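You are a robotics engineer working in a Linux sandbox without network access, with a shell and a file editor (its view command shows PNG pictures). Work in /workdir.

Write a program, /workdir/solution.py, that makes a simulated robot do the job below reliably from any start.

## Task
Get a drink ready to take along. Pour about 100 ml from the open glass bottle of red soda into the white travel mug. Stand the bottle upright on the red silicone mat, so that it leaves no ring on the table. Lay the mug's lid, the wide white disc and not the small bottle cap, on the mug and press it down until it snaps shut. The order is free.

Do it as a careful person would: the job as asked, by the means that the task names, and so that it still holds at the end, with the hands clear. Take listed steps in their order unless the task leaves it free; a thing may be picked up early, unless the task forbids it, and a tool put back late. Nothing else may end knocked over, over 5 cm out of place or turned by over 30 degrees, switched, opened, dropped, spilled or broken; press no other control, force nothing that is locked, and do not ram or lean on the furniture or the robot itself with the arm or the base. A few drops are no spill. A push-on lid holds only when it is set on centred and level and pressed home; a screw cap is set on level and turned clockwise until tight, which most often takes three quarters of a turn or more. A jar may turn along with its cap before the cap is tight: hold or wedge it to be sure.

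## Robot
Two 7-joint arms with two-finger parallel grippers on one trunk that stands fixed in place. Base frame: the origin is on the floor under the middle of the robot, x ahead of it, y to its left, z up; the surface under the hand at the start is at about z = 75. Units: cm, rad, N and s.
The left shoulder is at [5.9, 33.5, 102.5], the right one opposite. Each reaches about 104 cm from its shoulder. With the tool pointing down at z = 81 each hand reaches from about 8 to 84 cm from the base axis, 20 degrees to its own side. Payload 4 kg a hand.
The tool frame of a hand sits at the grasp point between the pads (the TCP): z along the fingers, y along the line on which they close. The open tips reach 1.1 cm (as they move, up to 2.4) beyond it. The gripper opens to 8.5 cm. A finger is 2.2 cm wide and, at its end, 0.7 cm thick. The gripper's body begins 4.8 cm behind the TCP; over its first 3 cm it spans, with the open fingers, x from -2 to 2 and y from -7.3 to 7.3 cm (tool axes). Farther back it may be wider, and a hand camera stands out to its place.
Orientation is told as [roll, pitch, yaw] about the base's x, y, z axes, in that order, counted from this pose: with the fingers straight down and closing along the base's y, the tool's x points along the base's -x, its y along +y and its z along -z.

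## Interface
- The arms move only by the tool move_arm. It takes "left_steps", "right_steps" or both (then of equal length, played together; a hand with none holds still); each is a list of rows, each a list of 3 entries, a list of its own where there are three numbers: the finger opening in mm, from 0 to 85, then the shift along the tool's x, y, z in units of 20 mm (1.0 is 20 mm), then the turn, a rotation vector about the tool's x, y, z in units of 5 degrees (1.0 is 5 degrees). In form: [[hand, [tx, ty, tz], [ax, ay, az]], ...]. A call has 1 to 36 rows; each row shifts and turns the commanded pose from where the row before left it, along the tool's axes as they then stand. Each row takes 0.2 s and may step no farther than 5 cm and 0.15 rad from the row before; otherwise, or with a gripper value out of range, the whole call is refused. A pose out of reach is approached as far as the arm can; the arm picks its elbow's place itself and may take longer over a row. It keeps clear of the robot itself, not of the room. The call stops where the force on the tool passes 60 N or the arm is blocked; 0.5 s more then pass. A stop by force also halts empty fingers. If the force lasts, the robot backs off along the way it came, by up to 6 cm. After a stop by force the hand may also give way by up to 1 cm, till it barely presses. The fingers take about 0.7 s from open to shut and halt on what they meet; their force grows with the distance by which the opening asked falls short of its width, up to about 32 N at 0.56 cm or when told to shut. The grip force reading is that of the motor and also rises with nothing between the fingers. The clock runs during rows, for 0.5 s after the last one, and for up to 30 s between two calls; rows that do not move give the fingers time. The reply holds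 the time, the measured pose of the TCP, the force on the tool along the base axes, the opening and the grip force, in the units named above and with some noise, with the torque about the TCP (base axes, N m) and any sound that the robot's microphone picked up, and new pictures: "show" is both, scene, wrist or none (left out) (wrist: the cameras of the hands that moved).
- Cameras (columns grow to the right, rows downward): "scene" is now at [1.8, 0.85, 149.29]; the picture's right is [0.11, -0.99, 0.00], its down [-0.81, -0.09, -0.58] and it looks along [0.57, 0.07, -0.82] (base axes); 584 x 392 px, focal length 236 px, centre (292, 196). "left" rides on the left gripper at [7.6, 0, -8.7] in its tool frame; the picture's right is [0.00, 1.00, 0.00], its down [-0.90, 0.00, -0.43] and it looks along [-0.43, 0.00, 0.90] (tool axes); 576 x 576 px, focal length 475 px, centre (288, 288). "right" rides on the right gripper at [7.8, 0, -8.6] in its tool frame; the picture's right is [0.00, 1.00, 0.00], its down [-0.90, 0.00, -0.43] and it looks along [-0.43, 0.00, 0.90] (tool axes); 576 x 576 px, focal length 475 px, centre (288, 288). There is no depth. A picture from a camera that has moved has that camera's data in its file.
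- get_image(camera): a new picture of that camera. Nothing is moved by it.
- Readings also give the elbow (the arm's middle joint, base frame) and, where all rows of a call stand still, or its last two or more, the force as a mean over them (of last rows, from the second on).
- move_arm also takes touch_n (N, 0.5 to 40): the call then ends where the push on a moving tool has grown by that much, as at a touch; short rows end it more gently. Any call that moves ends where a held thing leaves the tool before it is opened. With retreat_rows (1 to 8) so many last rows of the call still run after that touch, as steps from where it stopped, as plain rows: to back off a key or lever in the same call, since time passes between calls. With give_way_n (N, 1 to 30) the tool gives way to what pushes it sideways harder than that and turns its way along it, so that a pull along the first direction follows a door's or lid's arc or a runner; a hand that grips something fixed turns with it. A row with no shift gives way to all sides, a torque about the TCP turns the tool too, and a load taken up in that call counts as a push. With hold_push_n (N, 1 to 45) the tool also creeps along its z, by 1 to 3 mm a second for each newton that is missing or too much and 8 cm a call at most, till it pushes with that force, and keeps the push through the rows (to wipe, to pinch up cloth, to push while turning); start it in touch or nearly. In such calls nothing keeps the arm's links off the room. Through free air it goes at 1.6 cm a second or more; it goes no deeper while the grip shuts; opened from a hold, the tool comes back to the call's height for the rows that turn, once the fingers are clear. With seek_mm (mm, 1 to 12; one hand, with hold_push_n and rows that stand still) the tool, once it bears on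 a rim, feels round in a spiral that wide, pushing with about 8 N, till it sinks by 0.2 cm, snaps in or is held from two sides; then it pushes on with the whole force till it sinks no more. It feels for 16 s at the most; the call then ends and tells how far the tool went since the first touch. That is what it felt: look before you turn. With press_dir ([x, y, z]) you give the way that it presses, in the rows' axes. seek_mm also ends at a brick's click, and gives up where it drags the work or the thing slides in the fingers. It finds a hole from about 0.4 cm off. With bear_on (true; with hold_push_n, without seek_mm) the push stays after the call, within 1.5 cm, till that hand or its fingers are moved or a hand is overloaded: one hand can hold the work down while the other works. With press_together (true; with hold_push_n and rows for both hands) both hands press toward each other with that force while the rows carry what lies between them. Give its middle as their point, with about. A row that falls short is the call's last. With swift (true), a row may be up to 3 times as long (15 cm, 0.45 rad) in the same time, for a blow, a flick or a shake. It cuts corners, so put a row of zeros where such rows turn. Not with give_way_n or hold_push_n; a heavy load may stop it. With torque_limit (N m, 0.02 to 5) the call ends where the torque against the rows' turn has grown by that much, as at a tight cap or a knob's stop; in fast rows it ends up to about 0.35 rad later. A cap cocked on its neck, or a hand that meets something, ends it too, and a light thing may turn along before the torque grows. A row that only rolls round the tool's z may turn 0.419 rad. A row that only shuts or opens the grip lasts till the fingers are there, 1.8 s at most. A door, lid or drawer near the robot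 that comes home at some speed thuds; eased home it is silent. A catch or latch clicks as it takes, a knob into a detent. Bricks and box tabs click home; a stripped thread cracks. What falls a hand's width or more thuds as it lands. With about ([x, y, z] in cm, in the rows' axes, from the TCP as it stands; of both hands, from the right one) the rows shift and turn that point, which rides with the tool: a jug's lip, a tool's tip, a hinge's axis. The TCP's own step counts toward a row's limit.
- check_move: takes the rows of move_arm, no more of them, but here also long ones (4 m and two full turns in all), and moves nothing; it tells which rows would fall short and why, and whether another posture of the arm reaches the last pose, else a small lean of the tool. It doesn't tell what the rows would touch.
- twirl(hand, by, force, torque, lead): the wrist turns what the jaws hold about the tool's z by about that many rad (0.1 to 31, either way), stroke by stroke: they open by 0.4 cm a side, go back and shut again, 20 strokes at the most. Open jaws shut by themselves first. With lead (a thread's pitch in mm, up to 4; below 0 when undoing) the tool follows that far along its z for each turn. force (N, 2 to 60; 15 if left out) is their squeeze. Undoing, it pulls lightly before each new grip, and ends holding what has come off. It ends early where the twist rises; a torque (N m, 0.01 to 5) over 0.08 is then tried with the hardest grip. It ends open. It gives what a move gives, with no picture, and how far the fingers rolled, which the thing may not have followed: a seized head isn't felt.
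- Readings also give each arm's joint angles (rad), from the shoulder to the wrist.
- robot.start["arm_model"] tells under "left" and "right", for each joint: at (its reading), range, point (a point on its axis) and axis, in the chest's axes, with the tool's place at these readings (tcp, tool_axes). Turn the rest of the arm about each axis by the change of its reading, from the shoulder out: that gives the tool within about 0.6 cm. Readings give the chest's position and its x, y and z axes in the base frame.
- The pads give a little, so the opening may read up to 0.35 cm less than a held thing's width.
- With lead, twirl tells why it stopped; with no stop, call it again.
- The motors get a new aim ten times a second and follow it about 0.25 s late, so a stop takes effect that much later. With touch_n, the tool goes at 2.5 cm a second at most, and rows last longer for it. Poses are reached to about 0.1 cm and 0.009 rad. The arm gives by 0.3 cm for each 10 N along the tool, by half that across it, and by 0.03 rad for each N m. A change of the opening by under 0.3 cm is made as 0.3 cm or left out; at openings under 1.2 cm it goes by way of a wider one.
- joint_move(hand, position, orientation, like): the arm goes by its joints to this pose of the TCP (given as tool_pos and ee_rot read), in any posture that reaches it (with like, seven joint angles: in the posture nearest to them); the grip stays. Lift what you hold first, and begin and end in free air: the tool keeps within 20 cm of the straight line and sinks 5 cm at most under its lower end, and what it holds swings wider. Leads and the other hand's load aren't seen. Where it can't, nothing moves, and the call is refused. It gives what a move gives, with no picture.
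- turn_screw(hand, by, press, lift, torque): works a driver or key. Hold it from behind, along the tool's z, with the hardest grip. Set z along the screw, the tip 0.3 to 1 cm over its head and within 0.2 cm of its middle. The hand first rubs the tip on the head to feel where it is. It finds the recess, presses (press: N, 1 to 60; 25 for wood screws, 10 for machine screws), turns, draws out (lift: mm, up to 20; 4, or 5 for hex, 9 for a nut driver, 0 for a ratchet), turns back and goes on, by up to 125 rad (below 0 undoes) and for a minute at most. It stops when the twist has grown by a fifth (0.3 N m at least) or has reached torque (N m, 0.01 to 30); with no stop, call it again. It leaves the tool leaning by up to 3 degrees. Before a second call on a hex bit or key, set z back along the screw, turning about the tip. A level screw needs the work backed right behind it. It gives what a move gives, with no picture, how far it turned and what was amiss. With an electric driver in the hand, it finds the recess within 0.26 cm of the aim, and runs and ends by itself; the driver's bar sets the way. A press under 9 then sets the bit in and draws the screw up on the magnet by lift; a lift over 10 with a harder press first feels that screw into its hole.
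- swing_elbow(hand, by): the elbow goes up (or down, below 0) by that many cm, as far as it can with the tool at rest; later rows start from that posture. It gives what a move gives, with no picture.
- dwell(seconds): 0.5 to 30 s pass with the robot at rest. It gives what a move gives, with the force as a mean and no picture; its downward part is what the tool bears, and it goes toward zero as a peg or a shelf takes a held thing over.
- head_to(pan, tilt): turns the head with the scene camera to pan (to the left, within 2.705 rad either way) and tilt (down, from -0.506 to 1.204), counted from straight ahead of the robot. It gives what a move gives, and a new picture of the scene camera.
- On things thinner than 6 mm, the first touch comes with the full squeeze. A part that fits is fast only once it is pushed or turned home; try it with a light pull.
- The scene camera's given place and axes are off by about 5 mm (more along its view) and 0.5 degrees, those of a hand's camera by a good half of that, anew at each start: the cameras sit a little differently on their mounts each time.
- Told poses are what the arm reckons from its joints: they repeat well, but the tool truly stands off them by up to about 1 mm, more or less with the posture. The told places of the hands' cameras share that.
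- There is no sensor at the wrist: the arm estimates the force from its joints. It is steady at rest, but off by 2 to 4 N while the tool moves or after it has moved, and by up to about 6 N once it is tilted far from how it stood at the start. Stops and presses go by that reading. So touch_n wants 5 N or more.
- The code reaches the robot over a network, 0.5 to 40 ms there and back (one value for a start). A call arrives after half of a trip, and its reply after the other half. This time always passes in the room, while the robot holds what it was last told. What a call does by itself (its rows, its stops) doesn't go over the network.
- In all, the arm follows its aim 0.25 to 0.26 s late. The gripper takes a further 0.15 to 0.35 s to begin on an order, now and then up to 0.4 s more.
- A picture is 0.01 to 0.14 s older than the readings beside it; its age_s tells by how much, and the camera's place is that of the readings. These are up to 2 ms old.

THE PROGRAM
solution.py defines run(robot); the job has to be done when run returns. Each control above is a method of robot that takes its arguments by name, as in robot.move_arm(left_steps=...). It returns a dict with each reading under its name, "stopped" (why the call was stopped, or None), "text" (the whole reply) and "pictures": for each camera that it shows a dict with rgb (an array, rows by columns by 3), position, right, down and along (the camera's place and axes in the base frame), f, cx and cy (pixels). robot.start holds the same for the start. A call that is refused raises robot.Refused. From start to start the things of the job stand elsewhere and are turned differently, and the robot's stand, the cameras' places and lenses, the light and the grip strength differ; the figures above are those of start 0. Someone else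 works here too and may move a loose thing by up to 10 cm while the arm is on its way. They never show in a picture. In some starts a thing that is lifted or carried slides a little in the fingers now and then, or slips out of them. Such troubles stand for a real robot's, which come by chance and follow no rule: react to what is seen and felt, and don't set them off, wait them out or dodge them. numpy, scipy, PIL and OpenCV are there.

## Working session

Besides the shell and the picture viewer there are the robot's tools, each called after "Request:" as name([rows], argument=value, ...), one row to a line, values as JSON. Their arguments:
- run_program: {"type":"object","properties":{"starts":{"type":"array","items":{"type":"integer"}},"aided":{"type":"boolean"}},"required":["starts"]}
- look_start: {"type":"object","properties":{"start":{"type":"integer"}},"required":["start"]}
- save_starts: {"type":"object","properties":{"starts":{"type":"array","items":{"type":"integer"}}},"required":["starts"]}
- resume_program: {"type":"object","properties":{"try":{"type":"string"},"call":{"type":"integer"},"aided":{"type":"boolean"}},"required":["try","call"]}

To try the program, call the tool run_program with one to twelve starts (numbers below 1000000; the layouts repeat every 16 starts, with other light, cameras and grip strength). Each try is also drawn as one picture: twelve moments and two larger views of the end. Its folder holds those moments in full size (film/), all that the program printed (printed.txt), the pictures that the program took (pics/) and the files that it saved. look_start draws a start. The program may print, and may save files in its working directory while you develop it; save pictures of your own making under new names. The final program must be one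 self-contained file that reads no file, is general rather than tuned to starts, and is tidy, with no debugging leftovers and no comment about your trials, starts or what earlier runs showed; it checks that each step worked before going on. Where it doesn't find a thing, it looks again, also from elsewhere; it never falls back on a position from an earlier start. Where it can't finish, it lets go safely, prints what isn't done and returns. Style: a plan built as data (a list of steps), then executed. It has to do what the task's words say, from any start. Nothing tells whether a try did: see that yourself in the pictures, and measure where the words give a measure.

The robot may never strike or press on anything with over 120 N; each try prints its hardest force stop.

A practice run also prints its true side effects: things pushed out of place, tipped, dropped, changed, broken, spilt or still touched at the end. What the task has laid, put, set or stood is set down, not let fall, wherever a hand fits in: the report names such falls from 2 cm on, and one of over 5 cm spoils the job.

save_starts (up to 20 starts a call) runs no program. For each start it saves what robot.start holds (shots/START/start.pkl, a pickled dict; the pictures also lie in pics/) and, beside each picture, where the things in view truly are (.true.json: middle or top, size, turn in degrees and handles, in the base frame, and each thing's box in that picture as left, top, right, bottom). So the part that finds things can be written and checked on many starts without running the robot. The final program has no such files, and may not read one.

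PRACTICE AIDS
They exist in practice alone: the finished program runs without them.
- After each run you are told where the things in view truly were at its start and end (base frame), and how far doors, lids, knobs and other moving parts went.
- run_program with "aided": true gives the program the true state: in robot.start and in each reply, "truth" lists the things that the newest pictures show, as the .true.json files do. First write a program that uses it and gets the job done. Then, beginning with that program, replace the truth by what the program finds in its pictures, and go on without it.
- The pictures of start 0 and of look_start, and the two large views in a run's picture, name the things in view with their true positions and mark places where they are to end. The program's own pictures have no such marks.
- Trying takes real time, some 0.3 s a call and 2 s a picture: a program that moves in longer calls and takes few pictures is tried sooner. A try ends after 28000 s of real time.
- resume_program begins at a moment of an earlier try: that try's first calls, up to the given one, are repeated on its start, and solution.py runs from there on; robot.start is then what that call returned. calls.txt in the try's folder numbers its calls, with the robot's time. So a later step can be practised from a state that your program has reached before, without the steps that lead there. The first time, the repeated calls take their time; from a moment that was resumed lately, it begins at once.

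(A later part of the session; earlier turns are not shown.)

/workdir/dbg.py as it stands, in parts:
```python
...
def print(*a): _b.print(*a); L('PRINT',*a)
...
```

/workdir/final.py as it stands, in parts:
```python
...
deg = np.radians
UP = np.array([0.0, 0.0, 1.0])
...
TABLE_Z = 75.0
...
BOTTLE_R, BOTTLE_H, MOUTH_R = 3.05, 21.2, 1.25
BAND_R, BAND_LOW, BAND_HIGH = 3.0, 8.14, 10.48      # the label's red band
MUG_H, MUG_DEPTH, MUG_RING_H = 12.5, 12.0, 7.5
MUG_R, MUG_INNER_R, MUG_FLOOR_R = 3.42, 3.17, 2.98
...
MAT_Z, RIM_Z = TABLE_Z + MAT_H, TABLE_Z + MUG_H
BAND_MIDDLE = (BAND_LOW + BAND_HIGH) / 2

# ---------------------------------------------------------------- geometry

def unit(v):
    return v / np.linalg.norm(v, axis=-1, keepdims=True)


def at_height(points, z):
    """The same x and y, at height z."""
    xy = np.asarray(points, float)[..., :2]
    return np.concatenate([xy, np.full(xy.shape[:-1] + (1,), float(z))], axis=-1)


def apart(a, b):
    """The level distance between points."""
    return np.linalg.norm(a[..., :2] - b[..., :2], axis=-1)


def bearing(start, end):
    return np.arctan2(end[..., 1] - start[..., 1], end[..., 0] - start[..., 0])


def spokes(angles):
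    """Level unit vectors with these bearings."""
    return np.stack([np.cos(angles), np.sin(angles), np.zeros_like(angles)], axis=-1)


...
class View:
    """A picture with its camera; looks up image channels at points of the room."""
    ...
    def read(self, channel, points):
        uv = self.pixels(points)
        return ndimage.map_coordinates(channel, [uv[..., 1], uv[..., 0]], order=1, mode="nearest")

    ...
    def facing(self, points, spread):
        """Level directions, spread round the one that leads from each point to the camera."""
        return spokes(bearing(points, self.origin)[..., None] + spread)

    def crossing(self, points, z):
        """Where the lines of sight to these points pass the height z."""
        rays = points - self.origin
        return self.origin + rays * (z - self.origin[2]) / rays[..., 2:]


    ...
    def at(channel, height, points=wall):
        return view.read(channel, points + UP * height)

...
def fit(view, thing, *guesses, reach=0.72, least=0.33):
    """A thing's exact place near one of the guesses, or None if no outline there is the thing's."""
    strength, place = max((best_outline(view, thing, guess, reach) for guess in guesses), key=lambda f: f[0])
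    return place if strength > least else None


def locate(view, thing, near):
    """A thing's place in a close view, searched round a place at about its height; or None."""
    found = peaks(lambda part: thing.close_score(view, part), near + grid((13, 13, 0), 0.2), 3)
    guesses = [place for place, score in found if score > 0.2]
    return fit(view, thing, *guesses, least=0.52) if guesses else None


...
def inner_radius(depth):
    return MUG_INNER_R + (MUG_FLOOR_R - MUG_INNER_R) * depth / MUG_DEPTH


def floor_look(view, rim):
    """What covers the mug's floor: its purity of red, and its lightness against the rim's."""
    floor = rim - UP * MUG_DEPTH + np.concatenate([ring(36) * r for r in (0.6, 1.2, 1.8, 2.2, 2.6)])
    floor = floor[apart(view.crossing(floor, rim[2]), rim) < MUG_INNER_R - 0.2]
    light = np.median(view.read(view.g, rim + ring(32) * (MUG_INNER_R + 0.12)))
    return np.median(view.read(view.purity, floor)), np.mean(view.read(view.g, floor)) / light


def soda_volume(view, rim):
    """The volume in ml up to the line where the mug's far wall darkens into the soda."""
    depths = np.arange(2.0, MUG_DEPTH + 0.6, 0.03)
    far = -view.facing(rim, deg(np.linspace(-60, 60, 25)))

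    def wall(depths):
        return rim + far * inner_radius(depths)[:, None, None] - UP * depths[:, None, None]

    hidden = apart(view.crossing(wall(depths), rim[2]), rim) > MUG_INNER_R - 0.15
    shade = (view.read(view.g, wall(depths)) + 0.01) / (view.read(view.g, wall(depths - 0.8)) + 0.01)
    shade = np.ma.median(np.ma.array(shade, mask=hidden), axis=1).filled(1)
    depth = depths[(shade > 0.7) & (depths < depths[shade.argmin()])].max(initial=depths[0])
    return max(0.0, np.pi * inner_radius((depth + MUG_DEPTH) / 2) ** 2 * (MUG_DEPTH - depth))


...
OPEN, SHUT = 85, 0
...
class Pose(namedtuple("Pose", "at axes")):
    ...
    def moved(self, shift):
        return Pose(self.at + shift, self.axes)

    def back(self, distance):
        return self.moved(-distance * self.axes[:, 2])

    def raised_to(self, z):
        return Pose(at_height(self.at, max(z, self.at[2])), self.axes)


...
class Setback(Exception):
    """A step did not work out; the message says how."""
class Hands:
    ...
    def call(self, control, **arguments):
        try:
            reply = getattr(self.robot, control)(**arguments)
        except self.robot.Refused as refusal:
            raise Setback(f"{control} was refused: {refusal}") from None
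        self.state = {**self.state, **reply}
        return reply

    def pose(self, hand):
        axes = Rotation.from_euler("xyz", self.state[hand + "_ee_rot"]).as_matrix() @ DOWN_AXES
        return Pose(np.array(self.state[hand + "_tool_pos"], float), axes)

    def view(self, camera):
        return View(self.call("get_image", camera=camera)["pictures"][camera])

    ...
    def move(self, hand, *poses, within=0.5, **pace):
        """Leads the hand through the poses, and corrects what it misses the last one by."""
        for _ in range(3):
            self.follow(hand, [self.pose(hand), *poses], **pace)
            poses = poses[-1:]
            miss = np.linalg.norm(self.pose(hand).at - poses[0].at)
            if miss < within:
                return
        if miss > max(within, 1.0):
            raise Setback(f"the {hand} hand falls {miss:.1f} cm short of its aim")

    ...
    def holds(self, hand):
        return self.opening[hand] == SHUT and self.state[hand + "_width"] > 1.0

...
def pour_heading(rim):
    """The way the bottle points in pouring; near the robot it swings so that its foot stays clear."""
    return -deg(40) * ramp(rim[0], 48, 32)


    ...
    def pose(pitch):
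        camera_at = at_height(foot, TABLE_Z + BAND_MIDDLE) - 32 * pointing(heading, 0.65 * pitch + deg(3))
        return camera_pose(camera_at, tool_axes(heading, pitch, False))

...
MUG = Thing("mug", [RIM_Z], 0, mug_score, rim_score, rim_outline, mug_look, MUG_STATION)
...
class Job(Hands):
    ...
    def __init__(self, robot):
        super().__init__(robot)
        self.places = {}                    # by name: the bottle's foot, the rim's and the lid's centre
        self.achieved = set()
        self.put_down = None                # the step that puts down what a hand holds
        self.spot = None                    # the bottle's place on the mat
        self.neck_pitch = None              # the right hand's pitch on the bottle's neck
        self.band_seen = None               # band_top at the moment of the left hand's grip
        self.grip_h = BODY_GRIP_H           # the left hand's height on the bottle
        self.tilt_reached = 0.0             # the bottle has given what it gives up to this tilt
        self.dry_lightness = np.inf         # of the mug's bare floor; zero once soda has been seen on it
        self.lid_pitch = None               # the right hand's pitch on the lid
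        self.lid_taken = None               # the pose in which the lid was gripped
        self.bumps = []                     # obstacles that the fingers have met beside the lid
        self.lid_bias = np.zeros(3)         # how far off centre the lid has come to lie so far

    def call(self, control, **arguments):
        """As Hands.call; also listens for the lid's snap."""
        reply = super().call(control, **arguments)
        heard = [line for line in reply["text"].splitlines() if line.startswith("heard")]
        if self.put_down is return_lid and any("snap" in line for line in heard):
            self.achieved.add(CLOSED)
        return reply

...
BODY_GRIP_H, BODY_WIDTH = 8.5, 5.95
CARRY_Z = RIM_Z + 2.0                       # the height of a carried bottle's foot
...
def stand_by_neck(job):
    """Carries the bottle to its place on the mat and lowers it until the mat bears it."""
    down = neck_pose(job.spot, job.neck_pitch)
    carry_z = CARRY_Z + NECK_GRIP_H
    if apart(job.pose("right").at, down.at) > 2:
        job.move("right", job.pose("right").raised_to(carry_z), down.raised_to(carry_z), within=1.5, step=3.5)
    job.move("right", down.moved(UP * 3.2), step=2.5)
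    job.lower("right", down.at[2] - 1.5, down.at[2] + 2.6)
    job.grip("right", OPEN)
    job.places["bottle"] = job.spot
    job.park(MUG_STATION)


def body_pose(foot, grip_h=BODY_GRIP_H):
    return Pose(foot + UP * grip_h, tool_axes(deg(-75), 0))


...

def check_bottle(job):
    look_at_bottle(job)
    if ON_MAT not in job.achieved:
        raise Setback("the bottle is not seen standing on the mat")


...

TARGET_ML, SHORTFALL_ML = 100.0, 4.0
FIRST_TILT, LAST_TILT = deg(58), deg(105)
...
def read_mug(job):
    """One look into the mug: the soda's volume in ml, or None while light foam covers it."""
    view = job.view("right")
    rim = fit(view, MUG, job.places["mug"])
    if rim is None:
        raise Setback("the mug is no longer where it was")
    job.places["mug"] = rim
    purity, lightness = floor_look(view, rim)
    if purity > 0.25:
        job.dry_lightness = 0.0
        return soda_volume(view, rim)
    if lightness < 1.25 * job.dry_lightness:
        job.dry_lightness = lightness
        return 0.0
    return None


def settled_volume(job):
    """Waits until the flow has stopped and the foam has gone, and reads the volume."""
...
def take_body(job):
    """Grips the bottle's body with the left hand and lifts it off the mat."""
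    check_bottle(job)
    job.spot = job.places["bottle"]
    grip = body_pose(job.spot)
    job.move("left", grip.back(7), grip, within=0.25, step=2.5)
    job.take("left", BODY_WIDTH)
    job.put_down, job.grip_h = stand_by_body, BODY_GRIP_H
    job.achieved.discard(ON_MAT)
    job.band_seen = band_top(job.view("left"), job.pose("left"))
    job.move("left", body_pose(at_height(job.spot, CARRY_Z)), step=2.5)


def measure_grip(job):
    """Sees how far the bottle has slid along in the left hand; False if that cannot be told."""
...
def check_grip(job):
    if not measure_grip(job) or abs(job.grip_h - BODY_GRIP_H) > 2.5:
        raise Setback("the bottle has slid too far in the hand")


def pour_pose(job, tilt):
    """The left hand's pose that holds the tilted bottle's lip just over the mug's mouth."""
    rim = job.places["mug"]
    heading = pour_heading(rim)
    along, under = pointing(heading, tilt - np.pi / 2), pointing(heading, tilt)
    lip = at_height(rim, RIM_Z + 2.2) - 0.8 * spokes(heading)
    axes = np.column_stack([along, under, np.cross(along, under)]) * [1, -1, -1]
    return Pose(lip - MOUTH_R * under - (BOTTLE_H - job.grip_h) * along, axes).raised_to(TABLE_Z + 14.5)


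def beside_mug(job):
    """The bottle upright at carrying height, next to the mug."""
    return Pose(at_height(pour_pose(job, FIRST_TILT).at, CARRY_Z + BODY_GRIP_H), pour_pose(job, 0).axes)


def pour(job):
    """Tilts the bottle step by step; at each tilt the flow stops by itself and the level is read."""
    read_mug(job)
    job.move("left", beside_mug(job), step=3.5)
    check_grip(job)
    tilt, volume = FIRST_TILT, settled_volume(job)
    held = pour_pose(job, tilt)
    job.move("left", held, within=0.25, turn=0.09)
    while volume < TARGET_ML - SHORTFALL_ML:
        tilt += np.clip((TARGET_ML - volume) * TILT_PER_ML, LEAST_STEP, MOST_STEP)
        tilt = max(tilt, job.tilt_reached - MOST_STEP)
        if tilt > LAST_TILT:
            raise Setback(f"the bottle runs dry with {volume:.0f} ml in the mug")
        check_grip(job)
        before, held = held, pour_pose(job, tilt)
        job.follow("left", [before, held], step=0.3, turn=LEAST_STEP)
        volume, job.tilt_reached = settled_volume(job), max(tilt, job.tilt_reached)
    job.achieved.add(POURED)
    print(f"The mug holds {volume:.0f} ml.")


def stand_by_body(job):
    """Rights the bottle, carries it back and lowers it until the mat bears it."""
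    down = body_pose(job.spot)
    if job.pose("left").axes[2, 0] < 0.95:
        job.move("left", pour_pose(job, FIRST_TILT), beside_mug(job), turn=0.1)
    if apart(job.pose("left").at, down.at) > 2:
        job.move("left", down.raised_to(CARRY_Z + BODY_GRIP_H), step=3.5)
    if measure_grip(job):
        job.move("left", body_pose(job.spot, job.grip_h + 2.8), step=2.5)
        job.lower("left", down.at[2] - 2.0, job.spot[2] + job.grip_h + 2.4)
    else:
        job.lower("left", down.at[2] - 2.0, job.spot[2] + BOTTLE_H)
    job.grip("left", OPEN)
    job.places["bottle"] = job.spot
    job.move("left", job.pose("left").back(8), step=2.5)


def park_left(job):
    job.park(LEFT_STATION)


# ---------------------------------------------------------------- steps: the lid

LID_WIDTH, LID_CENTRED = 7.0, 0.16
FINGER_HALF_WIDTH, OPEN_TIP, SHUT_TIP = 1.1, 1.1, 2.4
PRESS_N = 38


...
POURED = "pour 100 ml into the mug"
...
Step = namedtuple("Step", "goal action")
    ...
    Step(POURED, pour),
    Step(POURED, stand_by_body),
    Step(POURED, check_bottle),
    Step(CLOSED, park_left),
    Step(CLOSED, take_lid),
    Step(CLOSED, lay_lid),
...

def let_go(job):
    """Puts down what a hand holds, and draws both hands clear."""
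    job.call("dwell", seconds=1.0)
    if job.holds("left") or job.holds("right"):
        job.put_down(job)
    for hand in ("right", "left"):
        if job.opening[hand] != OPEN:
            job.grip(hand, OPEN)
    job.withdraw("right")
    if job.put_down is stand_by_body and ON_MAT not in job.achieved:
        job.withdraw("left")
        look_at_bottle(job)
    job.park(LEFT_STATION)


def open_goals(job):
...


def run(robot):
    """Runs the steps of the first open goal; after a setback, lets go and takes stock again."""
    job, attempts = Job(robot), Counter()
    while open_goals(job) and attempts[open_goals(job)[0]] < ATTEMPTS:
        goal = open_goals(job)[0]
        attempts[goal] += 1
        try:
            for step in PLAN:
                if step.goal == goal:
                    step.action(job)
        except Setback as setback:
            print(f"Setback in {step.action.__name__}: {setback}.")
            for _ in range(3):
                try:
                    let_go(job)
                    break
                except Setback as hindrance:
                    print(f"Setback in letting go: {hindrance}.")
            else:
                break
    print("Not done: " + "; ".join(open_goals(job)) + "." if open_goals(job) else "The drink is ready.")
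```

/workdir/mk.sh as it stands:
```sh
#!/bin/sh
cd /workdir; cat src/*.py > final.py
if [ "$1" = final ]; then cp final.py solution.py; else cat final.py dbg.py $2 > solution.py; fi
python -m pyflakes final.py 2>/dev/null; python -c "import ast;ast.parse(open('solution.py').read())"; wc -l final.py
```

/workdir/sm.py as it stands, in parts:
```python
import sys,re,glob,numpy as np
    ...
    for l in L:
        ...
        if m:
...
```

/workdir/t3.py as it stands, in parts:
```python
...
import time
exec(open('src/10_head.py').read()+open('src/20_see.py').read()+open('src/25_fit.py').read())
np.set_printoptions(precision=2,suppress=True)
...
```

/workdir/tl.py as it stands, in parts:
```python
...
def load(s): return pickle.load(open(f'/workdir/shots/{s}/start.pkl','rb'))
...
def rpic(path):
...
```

View /tmp/a.png

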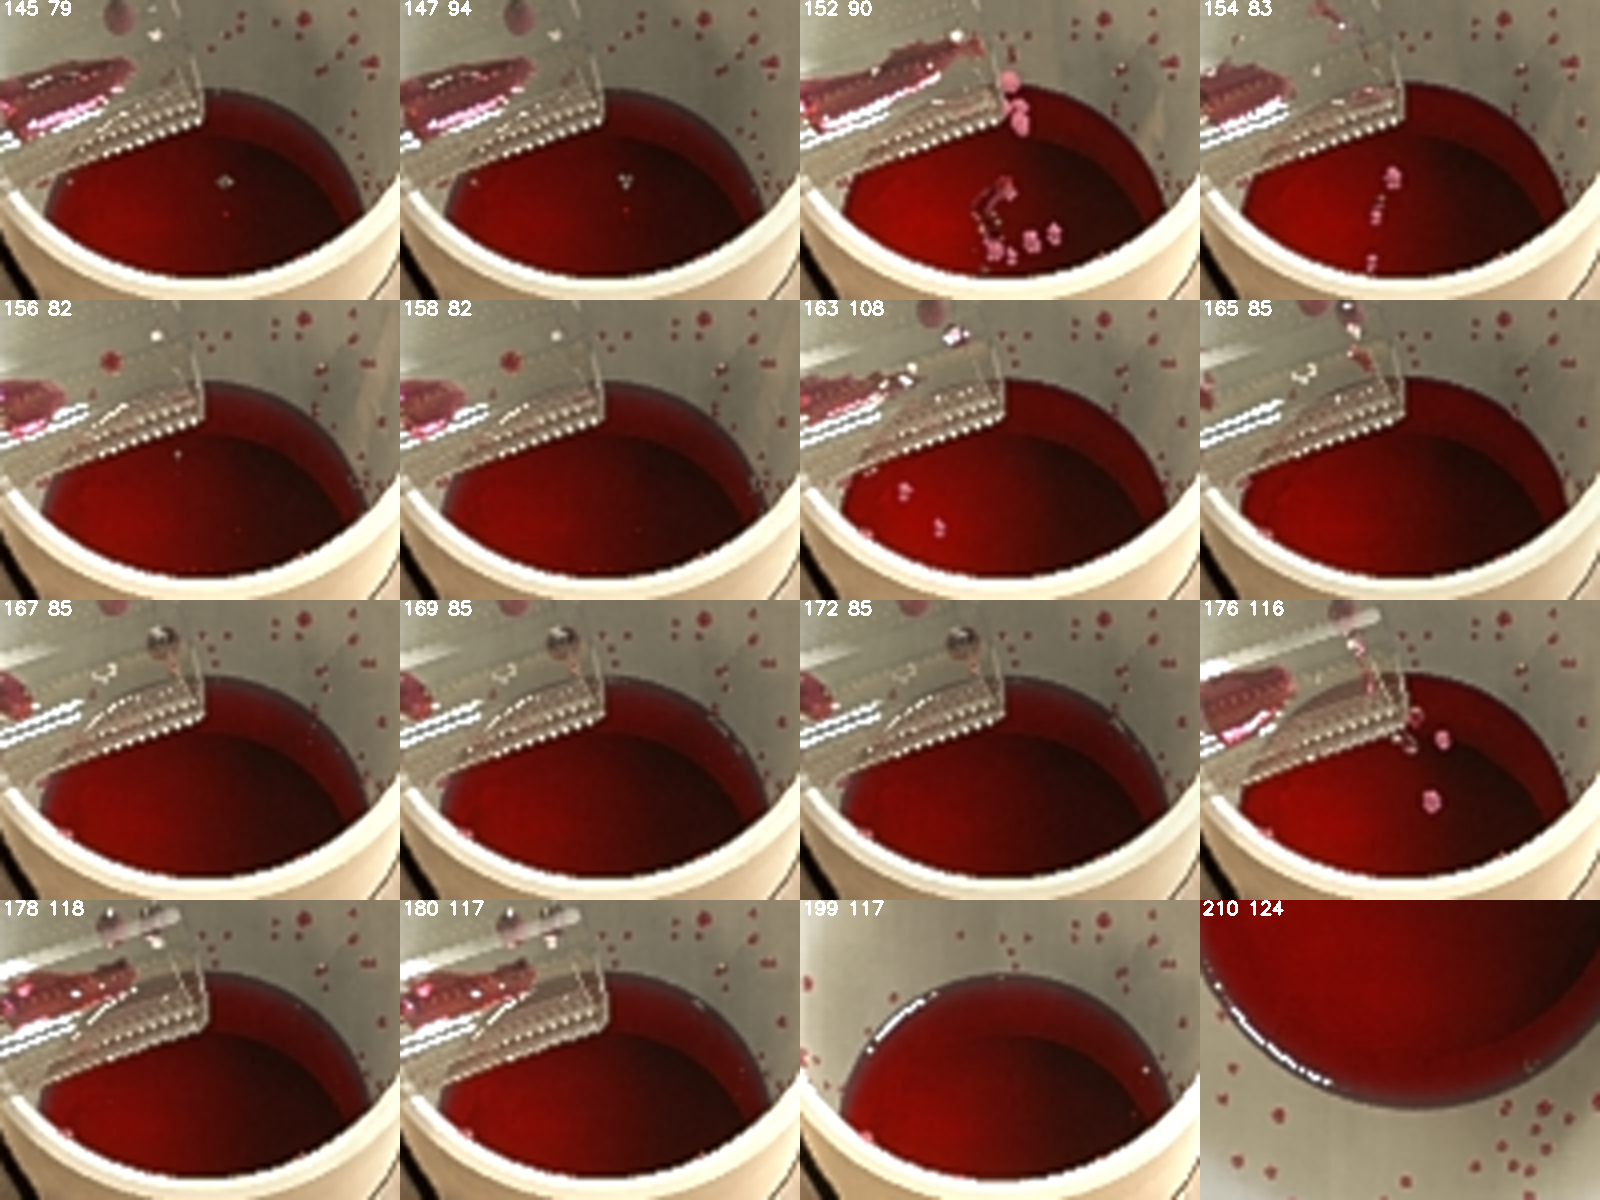

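```bash
cd /workdir && cat > t17.py <<'E'
from tl import *
import sys
from multiprocessing import Pool
exec(open('final.py').read())
warnings.simplefilter('ignore')
def one(d):
    out=[]
    for f in sorted(glob.glob(d+'/pics/*right.png')):
        j=json.load(open(f[:-4]+'.json')); a=np.array(j['along']); P=np.array(j['position'])
        if abs(P[2]-112.5)>1.5 or abs(np.degrees(np.arcsin(-a[2]))-69.5)>3: continue
        g=at_height(P+10*unit(at_height(a,0)),RIM_Z)
        v=View(rpic(f[:-4])); rim=fit(v,MUG,g)
        if rim is None: rim=locate(v,MUG,g)
        if rim is None: continue
        if floor_look(v,rim)[0]>0.25: out.append((f,rim))
    return d,out
D=[d for d in sorted(glob.glob('runs/01[0-9]_*'))]
with Pool(8) as p: R=p.map(one,D)
pickle.dump(R,open('/tmp/mugs.pkl','wb')); print(len(R),sum(len(o) for _,o in R))
E
nproc; time python t17.py
```

```text
2
30 406
real	0m43.404s
user	1m20.821s
sys	0m1.854s
```

```bash
cd /workdir && cat > t18.py <<'E'
from tl import *
import sys
exec(open('final.py').read())
warnings.simplefilter('ignore')
def new(view, rim, heading, margin=0.6, span=70, info=False):
    depths = np.arange(2.0, MUG_DEPTH + 0.6, 0.03)
    far = -view.facing(rim, deg(np.linspace(-span, span, 41)))
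    def wall(depths):
        return rim + far * inner_radius(depths)[:, None, None] - UP * depths[:, None, None]
    def hidden(points):
        past = (view.crossing(points, RIM_Z + 2.2 + MOUTH_R) - rim) @ spokes(heading)
        return (apart(view.crossing(points, rim[2]), rim) > MUG_INNER_R - 0.15) | (past < -0.8 + margin)
    lo, hi = wall(depths), wall(depths - 0.8)
    m = hidden(lo) | hidden(hi)
    shade = (view.read(view.g, lo) + 0.01) / (view.read(view.g, hi) + 0.01)
    shade = np.ma.median(np.ma.array(shade, mask=m), axis=1).filled(1)
    depth = depths[(shade > 0.7) & (depths < depths[shade.argmin()])].max(initial=depths[0])
    vol= max(0.0, np.pi * inner_radius((depth + MUG_DEPTH) / 2) ** 2 * (MUG_DEPTH - depth))
    if info: return vol,[int((~m[np.abs(depths-d).argmin()]).sum()) for d in (8,9,10,11,12)]
    return vol
if __name__=='__main__':
  for d,o in pickle.load(open('/tmp/mugs.pkl','rb')):
    if not o: continue
    s=[]
    for f,rim in o:
        v=View(rpic(f[:-4])); a=soda_volume(v,rim); b,n=new(v,rim,pour_heading(rim),info=True)
        s.append('%.0f'%b if abs(a-b)<2.5 else '%.0f(%.0f)'%(b,a))
    print(d[5:],'turn %.0f'%np.degrees(bearing(v.origin,rim)-pour_heading(rim)),n,' '.join(s))
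E
python t18.py
```

```text
010_start1 turn 70 [18, 17, 15, 12, 9] 46 49 49 66 74 87 88 87 87 87 87 102(104) 107(110) 106 107
011_start0 turn 70 [18, 17, 15, 13, 11] 31 32 73 85 88 91 96 99 98 99
011_start4 turn 70 [17, 16, 14, 12, 9] 30 31 71 78(81) 82 87 90 91 93 100 103 103
012_start10 turn 99 [24, 24, 25, 24, 24] 54(50) 56(54) 56(53) 80(78) 88 87(84) 92 95 98 98 96
012_start15 turn 70 [18, 17, 15, 13, 11] 38 37 72 84(87) 89 89 86 88(83) 92 91 101 99(97) 102
012_start2 turn 70 [18, 17, 16, 14, 12] 0 52(55) 57(72) 78(83) 71(76) 84(90) 85(91) 96(100) 97(99) 96
012_start3 turn 86 [21, 21, 21, 20, 19] 0 65(68) 65 64 82(86) 89(91) 86 87 93 96 97 97
012_start5 turn 70 [18, 17, 16, 14, 11] 55 56 72(76) 78(82) 78(81) 93 98 99 98
012_start6 turn 71 [19, 18, 17, 15, 13] 42(37) 43(40) 83 86 84 84 93 95 94 97
013_start11 turn 69 [18, 17, 16, 14, 11] 42 48 48 48(50) 64 65 89 95 99 102 101 100
013_start12 turn 70 [18, 17, 16, 14, 12] 23 23(26) 25(27) 57(60) 65 65 78 81 81 79 93 96 96 97
013_start13 turn 70 [19, 18, 17, 15, 12] 7 10 27 27 56 66 66 84 95 97 97
013_start14 turn 70 [18, 17, 16, 14, 12] 23(18) 26 31 34 36 59 64 67 83 89 91 92 93 97 96
013_start7 turn 71 [18, 18, 17, 15, 13] 0 60(64) 63(66) 70(77) 75(80) 75 73 88(92) 94 92 99 103(105) 104(107) 102(104) 103(105) 103
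013_start8 turn 69 [18, 16, 15, 13, 11] 34 33 66(70) 80(84) 78 78 87(90) 88 98 101(104) 104(106) 102
013_start9 turn 69 [18, 17, 16, 14, 11] 60 61 78 83(85) 84 91(93) 91 102 100 101(98) 100
014_start1 turn 71 [18, 17, 16, 14, 12] 33 33 37 37 38 38 38 38 38 38 38 38 39 38 38 37 37 38 38 37 37 38 38 38 38 38 38 38 38 38 38 38 38 39 38 54(58) 64(66) 66 82 88 89 90 94(97) 95(98) 99 99
014_start4 turn 70 [18, 17, 16, 14, 11] 41 42 44 44 43 44 45 43 45 43 43 45 46 43 43 45 44 45 45 43 43 42 43 43 43 43 44 43 43 43 42 43 44 42 43 52 53 71 78 77 87 97 96 104 102 103
015_start100 turn 70 [18, 17, 16, 14, 12] 9(13) 11 68 72 71 79 90 91 92 92(90) 97 98 98
015_start101 turn 70 [18, 17, 16, 14, 11] 0 52 52(49) 54(50) 78(72) 88(74) 94(77) 97(76) 110(47) 112(46) 132(45) 141(42) 142(43) 157(53) 162 165 166 166
015_start102 turn 70 [17, 16, 15, 13, 11] 44 44 47 65(72) 77 80 78 89 90(87) 97 101 101
015_start103 turn 70 [18, 17, 16, 14, 11] 0 68(65) 67(59) 68(65) 69(65) 88(80) 90(85) 90(84) 98 101(97) 99
015_start105 turn 70 [18, 17, 16, 14, 12] 15(19) 16(19) 52(55) 61(66) 63(68) 62(65) 64 80(86) 88(91) 90(93) 92(95) 93(97) 93 94 97(100) 99(102) 99
015_start106 turn 100 [24, 25, 25, 25, 25] 0 60(62) 71 72 78 87 93 94 102(104) 104 103
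015_start107 turn 70 [18, 17, 16, 14, 12] 37 37 68 82 83 90 90 100 99(97) 100
016_start103 turn 71 [18, 17, 16, 14, 12] 15 17 68(63) 69(64) 92 95(89) 96(80) 102(90) 105(83) 105(82) 105(83) 110(108) 113(85) 113 112(85) 113(85) 117 118 118 118
016_start104 turn 69 [17, 16, 15, 13, 10] 42 44 66(20) 78(54) 78(54) 102(16) 110 109 109
```

```bash
cd /workdir && python - <<'E'
def edit(p,pairs):
    s=open(p).read()
    for a,b in pairs:
        assert s.count(a)==1,(a,s.count(a))
        s=s.replace(a,b)
    open(p,'w').write(s)

edit('src/10_head.py',[('''BAND_MIDDLE = (BAND_LOW + BAND_HIGH) / 2
''','''BAND_MIDDLE = (BAND_LOW + BAND_HIGH) / 2
LIP_Z, LIP_BACK = RIM_Z + 2.2, 0.8                  # the pouring lip: its height, and how far short of the middle
''')])

edit('src/25_fit.py',[('''def soda_volume(view, rim):
    """The volume in ml up to the line where the mug's far wall darkens into the soda."""
    depths = np.arange(2.0, MUG_DEPTH + 0.6, 0.03)
    far = -view.facing(rim, deg(np.linspace(-60, 60, 25)))

    def wall(depths):
        return rim + far * inner_radius(depths)[:, None, None] - UP * depths[:, None, None]

    hidden = apart(view.crossing(wall(depths), rim[2]), rim) > MUG_INNER_R - 0.15
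    shade = (view.read(view.g, wall(depths)) + 0.01) / (view.read(view.g, wall(depths - 0.8)) + 0.01)
    shade = np.ma.median(np.ma.array(shade, mask=hidden), axis=1).filled(1)
''','''def soda_volume(view, rim, heading):
    """The volume in ml up to the line where the mug's far wall darkens into the soda.

    Leaves out the wall behind the near rim, and behind the neck of a bottle that pours along the heading.
    """
    depths = np.arange(2.0, MUG_DEPTH + 0.6, 0.03)
    far = -view.facing(rim, deg(np.linspace(-70, 70, 41)))

    def wall(depths):
        return rim + far * inner_radius(depths)[:, None, None] - UP * depths[:, None, None]

    def hidden(points):
        past_lip = (view.crossing(points, LIP_Z + MOUTH_R) - rim) @ spokes(heading) + LIP_BACK
        return (past_lip < 0.6) | (apart(view.crossing(points, rim[2]), rim) > MUG_INNER_R - 0.15)

    lower, upper = wall(depths), wall(depths - 0.8)
    shade = (view.read(view.g, lower) + 0.01) / (view.read(view.g, upper) + 0.01)
    shade = np.ma.median(np.ma.array(shade, mask=hidden(lower) | hidden(upper)), axis=1).filled(1)
''')])

edit('src/40_job.py',[
('''    job.move("right", down.moved(UP * 3.2), step=2.5)
    job.lower("right", down.at[2] - 1.5, down.at[2] + 2.6)
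''','''    job.move("right", down.moved(UP * 4.2), step=2.5)
    job.lower("right", down.at[2] - 1.5, down.at[2] + 3.8)
'''),
('TARGET_ML, SHORTFALL_ML = 100.0, 4.0','TARGET_ML, SHORTFALL_ML, TOLERANCE_ML = 100.0, 4.0, 12.0'),
('return soda_volume(view, rim)','return soda_volume(view, rim, pour_heading(rim))'),
('''    check_bottle(job)
    job.spot = job.places["bottle"]
    grip = body_pose(job.spot)
''','''    check_bottle(job)
    foot = job.places["bottle"]
    grip = body_pose(foot)
'''),
('''    job.move("left", body_pose(at_height(job.spot, CARRY_Z)), step=2.5)
''','''    job.move("left", body_pose(at_height(foot, CARRY_Z)), step=2.5)
    check_grip(job)
'''),
('lip = at_height(rim, RIM_Z + 2.2) - 0.8 * spokes(heading)','lip = at_height(rim, LIP_Z) - LIP_BACK * spokes(heading)'),
('''        volume, job.tilt_reached = settled_volume(job), max(tilt, job.tilt_reached)
    job.achieved.add(POURED)
    print(f"The mug holds {volume:.0f} ml.")
''','''        volume, job.tilt_reached = max(volume, settled_volume(job)), max(tilt, job.tilt_reached)
    job.achieved.add(POURED)
'''),
('''    """Rights the bottle, carries it back and lowers it until the mat bears it."""
    down = body_pose(job.spot)
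    if job.pose("left").axes[2, 0] < 0.95:
        job.move("left", pour_pose(job, FIRST_TILT), beside_mug(job), turn=0.1)
    if apart(job.pose("left").at, down.at) > 2:
        job.move("left", down.raised_to(CARRY_Z + BODY_GRIP_H), step=3.5)
    if measure_grip(job):
        job.move("left", body_pose(job.spot, job.grip_h + 2.8), step=2.5)
        job.lower("left", down.at[2] - 2.0, job.spot[2] + job.grip_h + 2.4)
    else:
        job.lower("left", down.at[2] - 2.0, job.spot[2] + BOTTLE_H)
    job.grip("left", OPEN)
    job.places["bottle"] = job.spot
    job.move("left", job.pose("left").back(8), step=2.5)
''','''    """Rights the bottle, carries it back and lowers it until the mat bears it."""
    if job.pose("left").axes[2, 0] < 0.95:
        job.move("left", pour_pose(job, FIRST_TILT), beside_mug(job), turn=0.1)
    if apart(job.pose("left").at, job.places["bottle"]) > 1:
        carry_z = CARRY_Z + (job.grip_h if measure_grip(job) else BAND_HIGH + 4)
        above = body_pose(job.spot).raised_to(carry_z)
        job.move("left", job.pose("left").raised_to(carry_z), above, step=3.5)
        job.places["bottle"] = job.spot
    most_h = BOTTLE_H
    if measure_grip(job):
        most_h = job.grip_h
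        job.move("left", body_pose(job.places["bottle"], most_h + 2.8), step=2.5)
    job.lower("left", MAT_Z + BODY_GRIP_H - 2.0, MAT_Z + most_h + 2.4)
    job.grip("left", OPEN)
    job.move("left", job.pose("left").back(8), step=2.5)


def check_volume(job):
    """Reads the level once more, with the bottle out of the way."""
    volume = settled_volume(job)
    print(f"The mug holds {volume:.0f} ml.")
    if volume < TARGET_ML - TOLERANCE_ML:
        job.achieved.discard(POURED)
        raise Setback("there is too little in the mug")
    job.overfilled = volume > TARGET_ML + 2 * TOLERANCE_ML
'''),
('''        self.dry_lightness = np.inf ''','''        self.overfilled = False
        self.dry_lightness = np.inf '''),
('''    Step(POURED, stand_by_body),
    Step(POURED, check_bottle),
''','''    Step(POURED, stand_by_body),
    Step(POURED, check_volume),
    Step(POURED, check_bottle),
'''),
('''def let_go(job):
    """Puts down what a hand holds, and draws both hands clear."""
    job.call("dwell", seconds=1.0)
    if job.holds("left") or job.holds("right"):
        job.put_down(job)
    for hand in ("right", "left"):
        if job.opening[hand] != OPEN:
''','''def let_go(job, on_the_spot):
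    """Puts down what a hand holds, in its place or else on the spot, and draws both hands clear."""
    job.call("dwell", seconds=1.0)
    for hand in ("right", "left"):
        if job.holds(hand) and on_the_spot:
            job.lower(hand, TABLE_Z, np.inf)
        elif job.holds(hand):
            job.put_down(job)
        if job.opening[hand] != OPEN:
'''),
('''            for _ in range(3):
                try:
                    let_go(job)
''','''            for on_the_spot in (False, False, True):
                try:
                    let_go(job, on_the_spot)
'''),
('''    print("Not done: " + "; ".join(open_goals(job)) + "." if open_goals(job) else "The drink is ready.")''',
'''    undone = open_goals(job) + [POURED + " and no more"] * job.overfilled
    print("Not done: " + "; ".join(undone) + "." if undone else "The drink is ready.")'''),
])
E
./mk.sh dbg; awk 'length>116' final.py; sed -n 1,60p runs/016_start104/log.txt >/dev/null; grep -n "grip_h\|band_top" runs/016_start103/log.txt | head -12; cat f1.py
```

```text
1036 final.py
81:    band_top -> 1.9600000000000035
87:    tilt 58.00 (now 0.01) grip_h 8.50
88:    tilt 0.00 (now 0.01) grip_h 8.50
91:    band_top -> 1.9300000000000033
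96:    tilt 58.00 (now 0.01) grip_h 8.53
99:    band_top -> 1.6600000000000033
100:    tilt 61.00 (now 58.03) grip_h 8.80
107:    band_top -> 1.6300000000000034
108:    tilt 64.00 (now 60.89) grip_h 8.83
115:    band_top -> 1.6000000000000032
116:    tilt 67.00 (now 64.10) grip_h 8.86
123:    band_top -> 1.6000000000000032

# ---- fault injection
_c=Counter()
def once(k,n=1):
    _c[k]+=1; return _c[k]==n
def _inj(s):
    n=s.action.__name__
    def act(job):
        if n=='pour' and once(n): job.places['mug']=job.places['mug']+[5,5,0]
        if n=='lay_lid' and once(n): job.places['mug']=job.places['mug']+[-4,6,0]; job.lid_bias=np.array([0.5,0.3,0])
        if n=='take_body' and once(n): job.places['bottle']=job.places['bottle']+[7,0,0]
        s.action(job)
        if n=='choose_spot' and once(n): job.spot=job.spot+[-1,7,0]
    act.__name__=n
    return Step(s.goal,act)
PLAN=[_inj(s) for s in PLAN]
_mg=measure_grip
def measure_grip(job):
    r=_mg(job)
    if job.dry_lightness==0 and _c['mg']<2:
        _c['mg']+=1; return False
    return r
```

Request:
run_program(starts=[101,103,104,7,6], aided=true)

```text
start 101: the program crashed; ended at 300 s after 153 calls; force stops 0; side effects: none; picture: runs/017_start101/film.png
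truly, at the start (base frame, cm): cranberry soda bottle middle [75.5, -10.9, 85.6], turned -131.0 degrees; white travel mug middle [53.8, -13.0, 81.3], turned 101.0 degrees; silicone iron rest middle [50.0, 15.0, 75.2], turned 180.0 degrees; bottle cap middle [50.0, -35.0, 75.6], turned 180.0 degrees; mug lid middle [42.0, -10.0, 75.5], turned 180.0 degrees
truly, at the end (base frame, cm): cranberry soda bottle middle [49.8, 15.1, 86.0], turned -91.0 degrees; white travel mug middle [53.8, -13.0, 81.3], turned 101.0 degrees; silicone iron rest middle [50.0, 15.0, 75.2], turned 180.0 degrees; stoneware jar middle [45.0, 75.0, 80.2], turned 180.0 degrees; used round brush middle [41.0, -65.1, 84.1], turned -180.0 degrees; mug lid middle [53.8, -13.0, 88.0], turned 171.0 degrees; bottle cap middle [50.0, -35.0, 75.6], turned 180.0 degrees; lake practice board middle [70.5, 55.0, 75.3], turned -90.0 degrees; forest practice board middle [70.5, 35.0, 75.3], turned -90.0 degrees
truly, parts that move: dial turns from 0 (shut) to 355 (open) degrees: 0 at the start, 0 to 0 on the way, 0 at the end
The mug holds 100 ml.
Traceback (most recent call last):
  File "solution.py", line 1035, in run
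    undone = open_goals(job) + [POURED + " and no more"] * job.overfilled
                               ~~~~~~~~~~~~~~~~~~~~~~~~~~^~~~~~~~~~~~~~~~
TypeError: can't multiply sequence by non-int of type 'numpy.bool'

start 103: the program crashed; ended at 388 s after 192 calls; force stops 0; side effects: none; picture: runs/017_start103/film.png
truly, at the start (base frame, cm): cranberry soda bottle middle [67.5, -22.9, 85.6], turned -157.0 degrees; white travel mug middle [59.8, -11.3, 81.3], turned -24.0 degrees; silicone iron rest middle [45.0, 15.0, 75.2], turned 180.0 degrees; dial middle [60.0, -2.0, 79.8], turned to 0.0 degrees (shut 0.0, open 355.0); bottle cap middle [77.3, -1.4, 94.5], turned 170.0 degrees; kitchen timer middle [60.0, -2.0, 76.7], turned -90.0 degrees; mug lid middle [37.0, -10.0, 75.5], turned 180.0 degrees; spare palette middle [65.5, 13.5, 75.8], turned 180.0 degrees; green soda bottle middle [77.3, -1.4, 84.9], turned 170.0 degrees; nozzle cap middle [81.6, 7.3, 85.0], turned 180.0 degrees; bottle cap middle [45.0, -35.0, 75.6], turned 180.0 degrees
truly, at the end (base frame, cm): cranberry soda bottle middle [44.8, 14.6, 86.0], turned -120.0 degrees; white travel mug middle [59.9, -11.2, 81.3], turned -24.0 degrees; silicone iron rest middle [45.0, 15.0, 75.2], turned 180.0 degrees; stoneware jar middle [40.0, 75.0, 80.2], turned 180.0 degrees; lake practice board middle [65.5, 55.0, 75.3], turned -90.0 degrees; forest practice board middle [65.5, 35.0, 75.3], turned -90.0 degrees; used round brush middle [36.0, -65.1, 84.1], turned -180.0 degrees; bottle cap middle [45.0, -35.0, 75.6], turned 180.0 degrees
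truly, parts that move: dial turns from 0 (shut) to 355 (open) degrees: 0 at the start, 0 to 0 on the way, 0 at the end
Setback in take_neck: the right hand was stopped in row 5 (right hand): the held thing left the tool; the commanded pose is now the measured one.
Setback in pour: the bottle has slid too far in the hand.
The mug holds 101 ml.
Traceback (most recent call last):
  File "solution.py", line 1035, in run
    undone = open_goals(job) + [POURED + " and no more"] * job.overfilled
                               ~~~~~~~~~~~~~~~~~~~~~~~~~~^~~~~~~~~~~~~~~~
TypeError: can't multiply sequence by non-int of type 'numpy.bool'

start 104: the program crashed; ended at 434 s after 232 calls; force stops 0; side effects: none; picture: runs/017_start104/film.png
truly, at the start (base frame, cm): cranberry soda bottle middle [72.4, -13.1, 85.6], turned -1.0 degrees; white travel mug middle [54.0, -20.3, 81.3], turned -133.0 degrees; silicone iron rest middle [45.0, 15.0, 75.2], turned 180.0 degrees; bottle cap middle [45.0, -35.0, 75.6], turned 180.0 degrees; mug lid middle [37.0, -10.0, 75.5], turned 180.0 degrees
truly, at the end (base frame, cm): cranberry soda bottle middle [45.0, 13.7, 86.0], turned 30.0 degrees; white travel mug middle [54.1, -20.3, 81.3], turned -133.0 degrees; silicone iron rest middle [45.0, 15.0, 75.2], turned 180.0 degrees; mug lid middle [54.1, -20.3, 88.0], turned 158.0 degrees; stoneware jar middle [40.0, 75.0, 80.2], turned 180.0 degrees; lake practice board middle [65.5, 55.0, 75.3], turned -90.0 degrees; forest practice board middle [65.5, 35.0, 75.3], turned -90.0 degrees; bottle cap middle [45.0, -35.0, 75.6], turned 180.0 degrees; used round brush middle [36.0, -65.1, 84.1], turned -180.0 degrees
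truly, parts that move: dial turns from 0 (shut) to 355 (open) degrees: 0 at the start, 0 to 0 on the way, 0 at the end
Setback in take_neck: the right hand was stopped in row 6 (right hand): the held thing left the tool; the commanded pose is now the measured one.
Setback in pour: the bottle has slid too far in the hand.
Setback in pour: the bottle has slid too far in the hand.
Setback in take_body: the left hand was stopped in row 8 (left hand): the held thing left the tool; the commanded pose is now the measured one.
The mug holds 101 ml.
Traceback (most recent call last):
  File "solution.py", line 1035, in run
    undone = open_goals(job) + [POURED + " and no more"] * job.overfilled
                               ~~~~~~~~~~~~~~~~~~~~~~~~~~^~~~~~~~~~~~~~~~
TypeError: can't multiply sequence by non-int of type 'numpy.bool'

start 7: the program crashed; ended at 302 s after 151 calls; force stops 0; side effects: none; picture: runs/017_start7/film.png
truly, at the start (base frame, cm): cranberry soda bottle middle [67.5, -22.9, 85.6], turned -157.0 degrees; white travel mug middle [59.8, -11.3, 81.3], turned -24.0 degrees; silicone iron rest middle [45.0, 15.0, 75.2], turned 180.0 degrees; bottle cap middle [45.0, -35.0, 75.6], turned 180.0 degrees; dial middle [60.0, -2.0, 79.8], turned to 0.0 degrees (shut 0.0, open 355.0)
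truly, at the end (base frame, cm): cranberry soda bottle middle [44.9, 14.3, 86.0], turned -118.0 degrees; white travel mug middle [59.8, -11.3, 81.3], turned -24.0 degrees; silicone iron rest middle [45.0, 15.0, 75.2], turned 180.0 degrees; stoneware jar middle [40.0, 75.0, 80.2], turned 180.0 degrees; lake practice board middle [65.5, 55.0, 75.3], turned -90.0 degrees; forest practice board middle [65.5, 35.0, 75.3], turned -90.0 degrees; used round brush middle [36.0, -65.1, 84.1], turned -180.0 degrees; bottle cap middle [45.0, -35.0, 75.6], turned 180.0 degrees
truly, parts that move: dial turns from 0 (shut) to 355 (open) degrees: 0 at the start, 0 to 0 on the way, 0 at the end
The mug holds 104 ml.
Traceback (most recent call last):
  File "solution.py", line 1035, in run
    undone = open_goals(job) + [POURED + " and no more"] * job.overfilled
                               ~~~~~~~~~~~~~~~~~~~~~~~~~~^~~~~~~~~~~~~~~~
TypeError: can't multiply sequence by non-int of type 'numpy.bool'

start 6: the program crashed; ended at 290 s after 159 calls; force stops 0; side effects: none; picture: runs/017_start6/film.png
truly, at the start (base frame, cm): cranberry soda bottle middle [70.7, -9.9, 85.6], turned -135.0 degrees; white travel mug middle [42.7, 5.0, 81.3], turned 108.0 degrees; silicone iron rest middle [45.0, 20.0, 75.2], turned 180.0 degrees; used round brush middle [36.0, -60.1, 84.1], turned -180.0 degrees; used flat brush middle [35.5, -61.0, 84.6], turned 180.0 degrees; used filbert brush middle [36.2, -62.0, 83.6], turned 180.0 degrees; brown brush pot middle [38.0, -61.0, 80.2], turned 180.0 degrees
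truly, at the end (base frame, cm): cranberry soda bottle middle [44.0, 19.9, 86.0], turned -91.0 degrees; white travel mug middle [42.8, 5.1, 81.3], turned 108.0 degrees; silicone iron rest middle [45.0, 20.0, 75.2], turned 180.0 degrees; used round brush middle [36.0, -60.1, 84.1], turned -180.0 degrees; used flat brush middle [35.5, -61.0, 84.6], turned 180.0 degrees; forest practice board middle [65.5, 40.0, 75.3], turned -90.0 degrees; used filbert brush middle [36.2, -62.0, 83.6], turned 180.0 degrees; bottle cap middle [45.0, -30.0, 75.6], turned 180.0 degrees; lake practice board middle [65.5, 60.0, 75.3], turned -90.0 degrees; brown brush pot middle [38.0, -61.0, 80.2], turned 180.0 degrees; stoneware jar middle [40.0, 80.0, 80.2], turned 180.0 degrees
truly, parts that move: dial turns from 0 (shut) to 355 (open) degrees: 0 at the start, 0 to 0 on the way, 0 at the end
Setback in take_body: the left hand was stopped in row 6 (left hand): the held thing left the tool; the commanded pose is now the measured one.
The mug holds 98 ml.
Traceback (most recent call last):
  File "solution.py", line 1035, in run
    undone = open_goals(job) + [POURED + " and no more"] * job.overfilled
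                               ~~~~~~~~~~~~~~~~~~~~~~~~~~^~~~~~~~~~~~~~~~
TypeError: can't multiply sequence by non-int of type 'numpy.bool'
```

```bash
cd /workdir && python - <<'E'
p='src/40_job.py'; s=open(p).read()
a='''    undone = open_goals(job) + [POURED + " and no more"] * job.overfilled
'''
b='''    undone = open_goals(job) + ([POURED + " and no more"] if job.overfilled else [])
'''
assert a in s
open(p,'w').write(s.replace(a,b))
E
./mk.sh dbg; python sm.py 017 | grep -v qmax; for s in 103 104; do echo "#### $s"; grep -n -B16 -A14 "slid too far" runs/017_start$s/log.txt | grep -v "fit mug\|floor_look\|get_image" | sed 's/ q \[[^]]*\]//' | cut -c1-150; done
```

```text
1036 final.py
# runs/017_start6
   !take_body: the left hand was stopped in row 6 (left hand): the held thing left the tool; the commanded  85.0:24 87.5:64 88.8:97 154:snap gh 8.53
# runs/017_start7
   85.0:57 86.4:72 87.3:95 87.7:105 145:snap gh 8.59
# runs/017_start101
   88.0:37 90.1:81 90.7:90 91.1:101 148:snap gh 8.56
# runs/017_start103
   !take_neck: the right hand was stopped in row 5 (right hand): the held thing left the tool; the commande !pour: the bottle has slid too far in the hand. 85.0:0 88.0:70 89.0:91 89.4:92 89.7:101 186:snap gh 9.10
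# runs/017_start104
   !take_neck: the right hand was stopped in row 6 (right hand): the held thing left the tool; the commande !pour: the bottle has slid too far in the hand. !pour: the bottle has slid too far in the hand. !take_body: the left hand was stopped in row 8 (left hand): the held thing left the tool; the commanded  85.0:32 87.3:74 88.1:93 88.5:101 227:snap gh 8.47
#### 103
52-34 t96.8 move_ l 10 [44.78, 15.33, 83.84] w 8.52 F [-0.7, -0.4, -3.7]   
53-35 t98.8 move_ l 4 [44.82, 15.33, 83.84] w 5.88 F [-0.7, -0.5, -4.2]   
55-    band_top -> 2.0500000000000034
56-37 t101.2 move_ l 9 [44.75, 15.35, 97.98] w 5.88 F [-2.6, -0.8, -8.7]   
58-    band_top -> 2.110000000000004
59-== pour
63-    tilt 58.00 (now 0.01) grip_h 8.44
64-    tilt 0.00 (now 0.01) grip_h 8.44
65-40 t104.3 move_ l 12 [47.73, -11.77, 98.0] w 5.88 F [-1.6, -0.5, -6.3]   
67-    band_top -> None
68:PRINT Setback in pour: the bottle has slid too far in the hand.
69-42 dwell {'seconds': 1.0} 
71-    band_top -> None
72-44 t109.5 move_ l 15 [44.88, 15.21, 103.87] w 5.88 F [-2.2, -1.0, -6.9]   
74-    band_top -> None
75-46 t117.3 move_ l 36 [44.94, 15.22, 96.67] w 5.88 F [-2.1, 0.5, -6.0] {'touch_n': 8}  
76-47 t125.0 move_ l 36 [44.94, 15.2, 89.47] w 5.88 F [-1.5, -0.3, -6.6] {'touch_n': 8}  
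77-48 t130.9 move_ l 36 [44.89, 15.15, 84.87] w 5.88 F [-0.4, 0.0, -7.8] {'touch_n': 8} stopped in row 27 (left hand): the force on the tool changed b
78-49 t132.8 move_ l 4 [44.89, 15.15, 84.87] w 8.52 F [-0.1, -0.3, -3.6]   
79-50 t134.4 move_ l 5 [42.82, 22.88, 84.84] w 8.52 F [-1.0, -0.1, -3.0]   
80-51 t136.9 move_ l 10 [40.39, 32.55, 102.02] w 8.52 F [-2.0, -2.2, -2.9]   
81-52 t138.4 move_ l 5 [41.13, 28.74, 88.86] w 8.52 F [-0.7, -1.2, -3.0]   
#### 104
52-34 t95.0 move_ l 10 [44.03, 13.92, 83.93] w 8.51 F [-0.1, -2.3, -1.6]   
53-35 t97.0 move_ l 4 [44.19, 13.96, 84.06] w 5.92 F [3.7, -0.8, 1.9]   
55-    band_top -> 2.350000000000004
56-37 t99.3 move_ l 9 [43.99, 13.94, 97.89] w 5.92 F [0.8, -0.4, -6.4]   
58-    band_top -> 2.4100000000000037
59-== pour
63-    tilt 58.00 (now 0.10) grip_h 8.44
64-    tilt 0.00 (now 0.10) grip_h 8.44
65-40 t103.0 move_ l 15 [42.01, -20.4, 97.91] w 5.89 F [0.7, -0.8, -6.2]   
67-    band_top -> None
68:PRINT Setback in pour: the bottle has slid too far in the hand.
69-42 dwell {'seconds': 1.0} 
71-    band_top -> None
72-44 t108.7 move_ l 18 [44.7, 14.39, 103.88] w 5.89 F [0.2, -1.2, -5.0]   
74-    band_top -> 1.9900000000000038
75-46 t111.5 move_ l 11 [44.79, 14.41, 87.05] w 5.89 F [1.1, -2.6, -5.6]   
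76-47 t115.3 move_ l 26 [44.87, 14.43, 84.34] w 5.89 F [0.6, -1.3, -4.0] {'touch_n': 8} stopped in row 17 (left hand): the force on the tool changed b
77-48 t117.0 move_ l 4 [44.87, 14.43, 84.34] w 8.51 F [0.8, -1.3, -0.8]   
78-49 t118.5 move_ l 5 [42.74, 22.18, 84.36] w 8.51 F [2.0, -2.9, -2.2]   
79-50 t121.0 move_ l 10 [40.2, 31.78, 102.02] w 8.51 F [1.2, -0.5, -1.2]   
80-51 t122.5 move_ l 5 [41.29, 27.92, 88.85] w 8.51 F [1.7, -0.3, -0.7]   
82-    fit bottle [44.8 13.4 75.4] truth [45.2, 13.7, 86.0] -> [44.62 14.05 75.78]
--
99-61 t132.9 move_ l 10 [44.62, 14.02, 83.94] w 8.51 F [1.7, -1.4, -0.9]   
100-62 t134.8 move_ l 4 [44.75, 14.07, 84.05] w 5.96 F [2.6, 0.5, 2.1]   
102-    band_top -> 2.350000000000004
103-64 t137.1 move_ l 9 [44.53, 13.92, 97.9] w 5.89 F [2.1, -1.6, -6.8]   
105-    band_top -> 2.0500000000000034
106-== pour
110-    tilt 58.00 (now 0.01) grip_h 8.80
111-    tilt 0.00 (now 0.01) grip_h 8.80
112-67 t140.8 move_ l 15 [42.18, -20.45, 98.07] w 5.89 F [1.6, -1.3, -5.9]   
114-    band_top -> None
115:PRINT Setback in pour: the bottle has slid too far in the hand.
116-69 dwell {'seconds': 1.0} 
118-    band_top -> None
119-71 t146.5 move_ l 18 [44.78, 14.41, 103.91] w 5.89 F [1.3, -1.3, -5.6]   
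121-    band_top -> None
122-73 t154.2 move_ l 36 [44.78, 14.39, 96.76] w 5.89 F [0.9, -1.5, -7.1] {'touch_n': 8}  
123-74 t162.0 move_ l 36 [44.76, 14.39, 89.54] w 5.89 F [1.2, -1.4, -5.2] {'touch_n': 8}  
124-75 t166.8 move_ l 36 [44.75, 14.35, 85.8] w 5.89 F [1.8, -2.1, -4.4] {'touch_n': 8} stopped in row 22 (left hand): the force on the tool changed b
125-76 t168.7 move_ l 4 [44.75, 14.34, 85.8] w 8.51 F [1.5, -1.5, -0.9]   
126-77 t170.2 move_ l 5 [42.6, 22.07, 85.81] w 8.51 F [1.5, -1.6, -0.8]   
127-78 t172.5 move_ l 9 [40.06, 31.77, 102.05] w 8.51 F [0.6, -1.6, -1.4]   
128-79 t174.0 move_ l 5 [41.15, 27.86, 88.81] w 8.51 F [1.2, -1.4, -1.0]   
```

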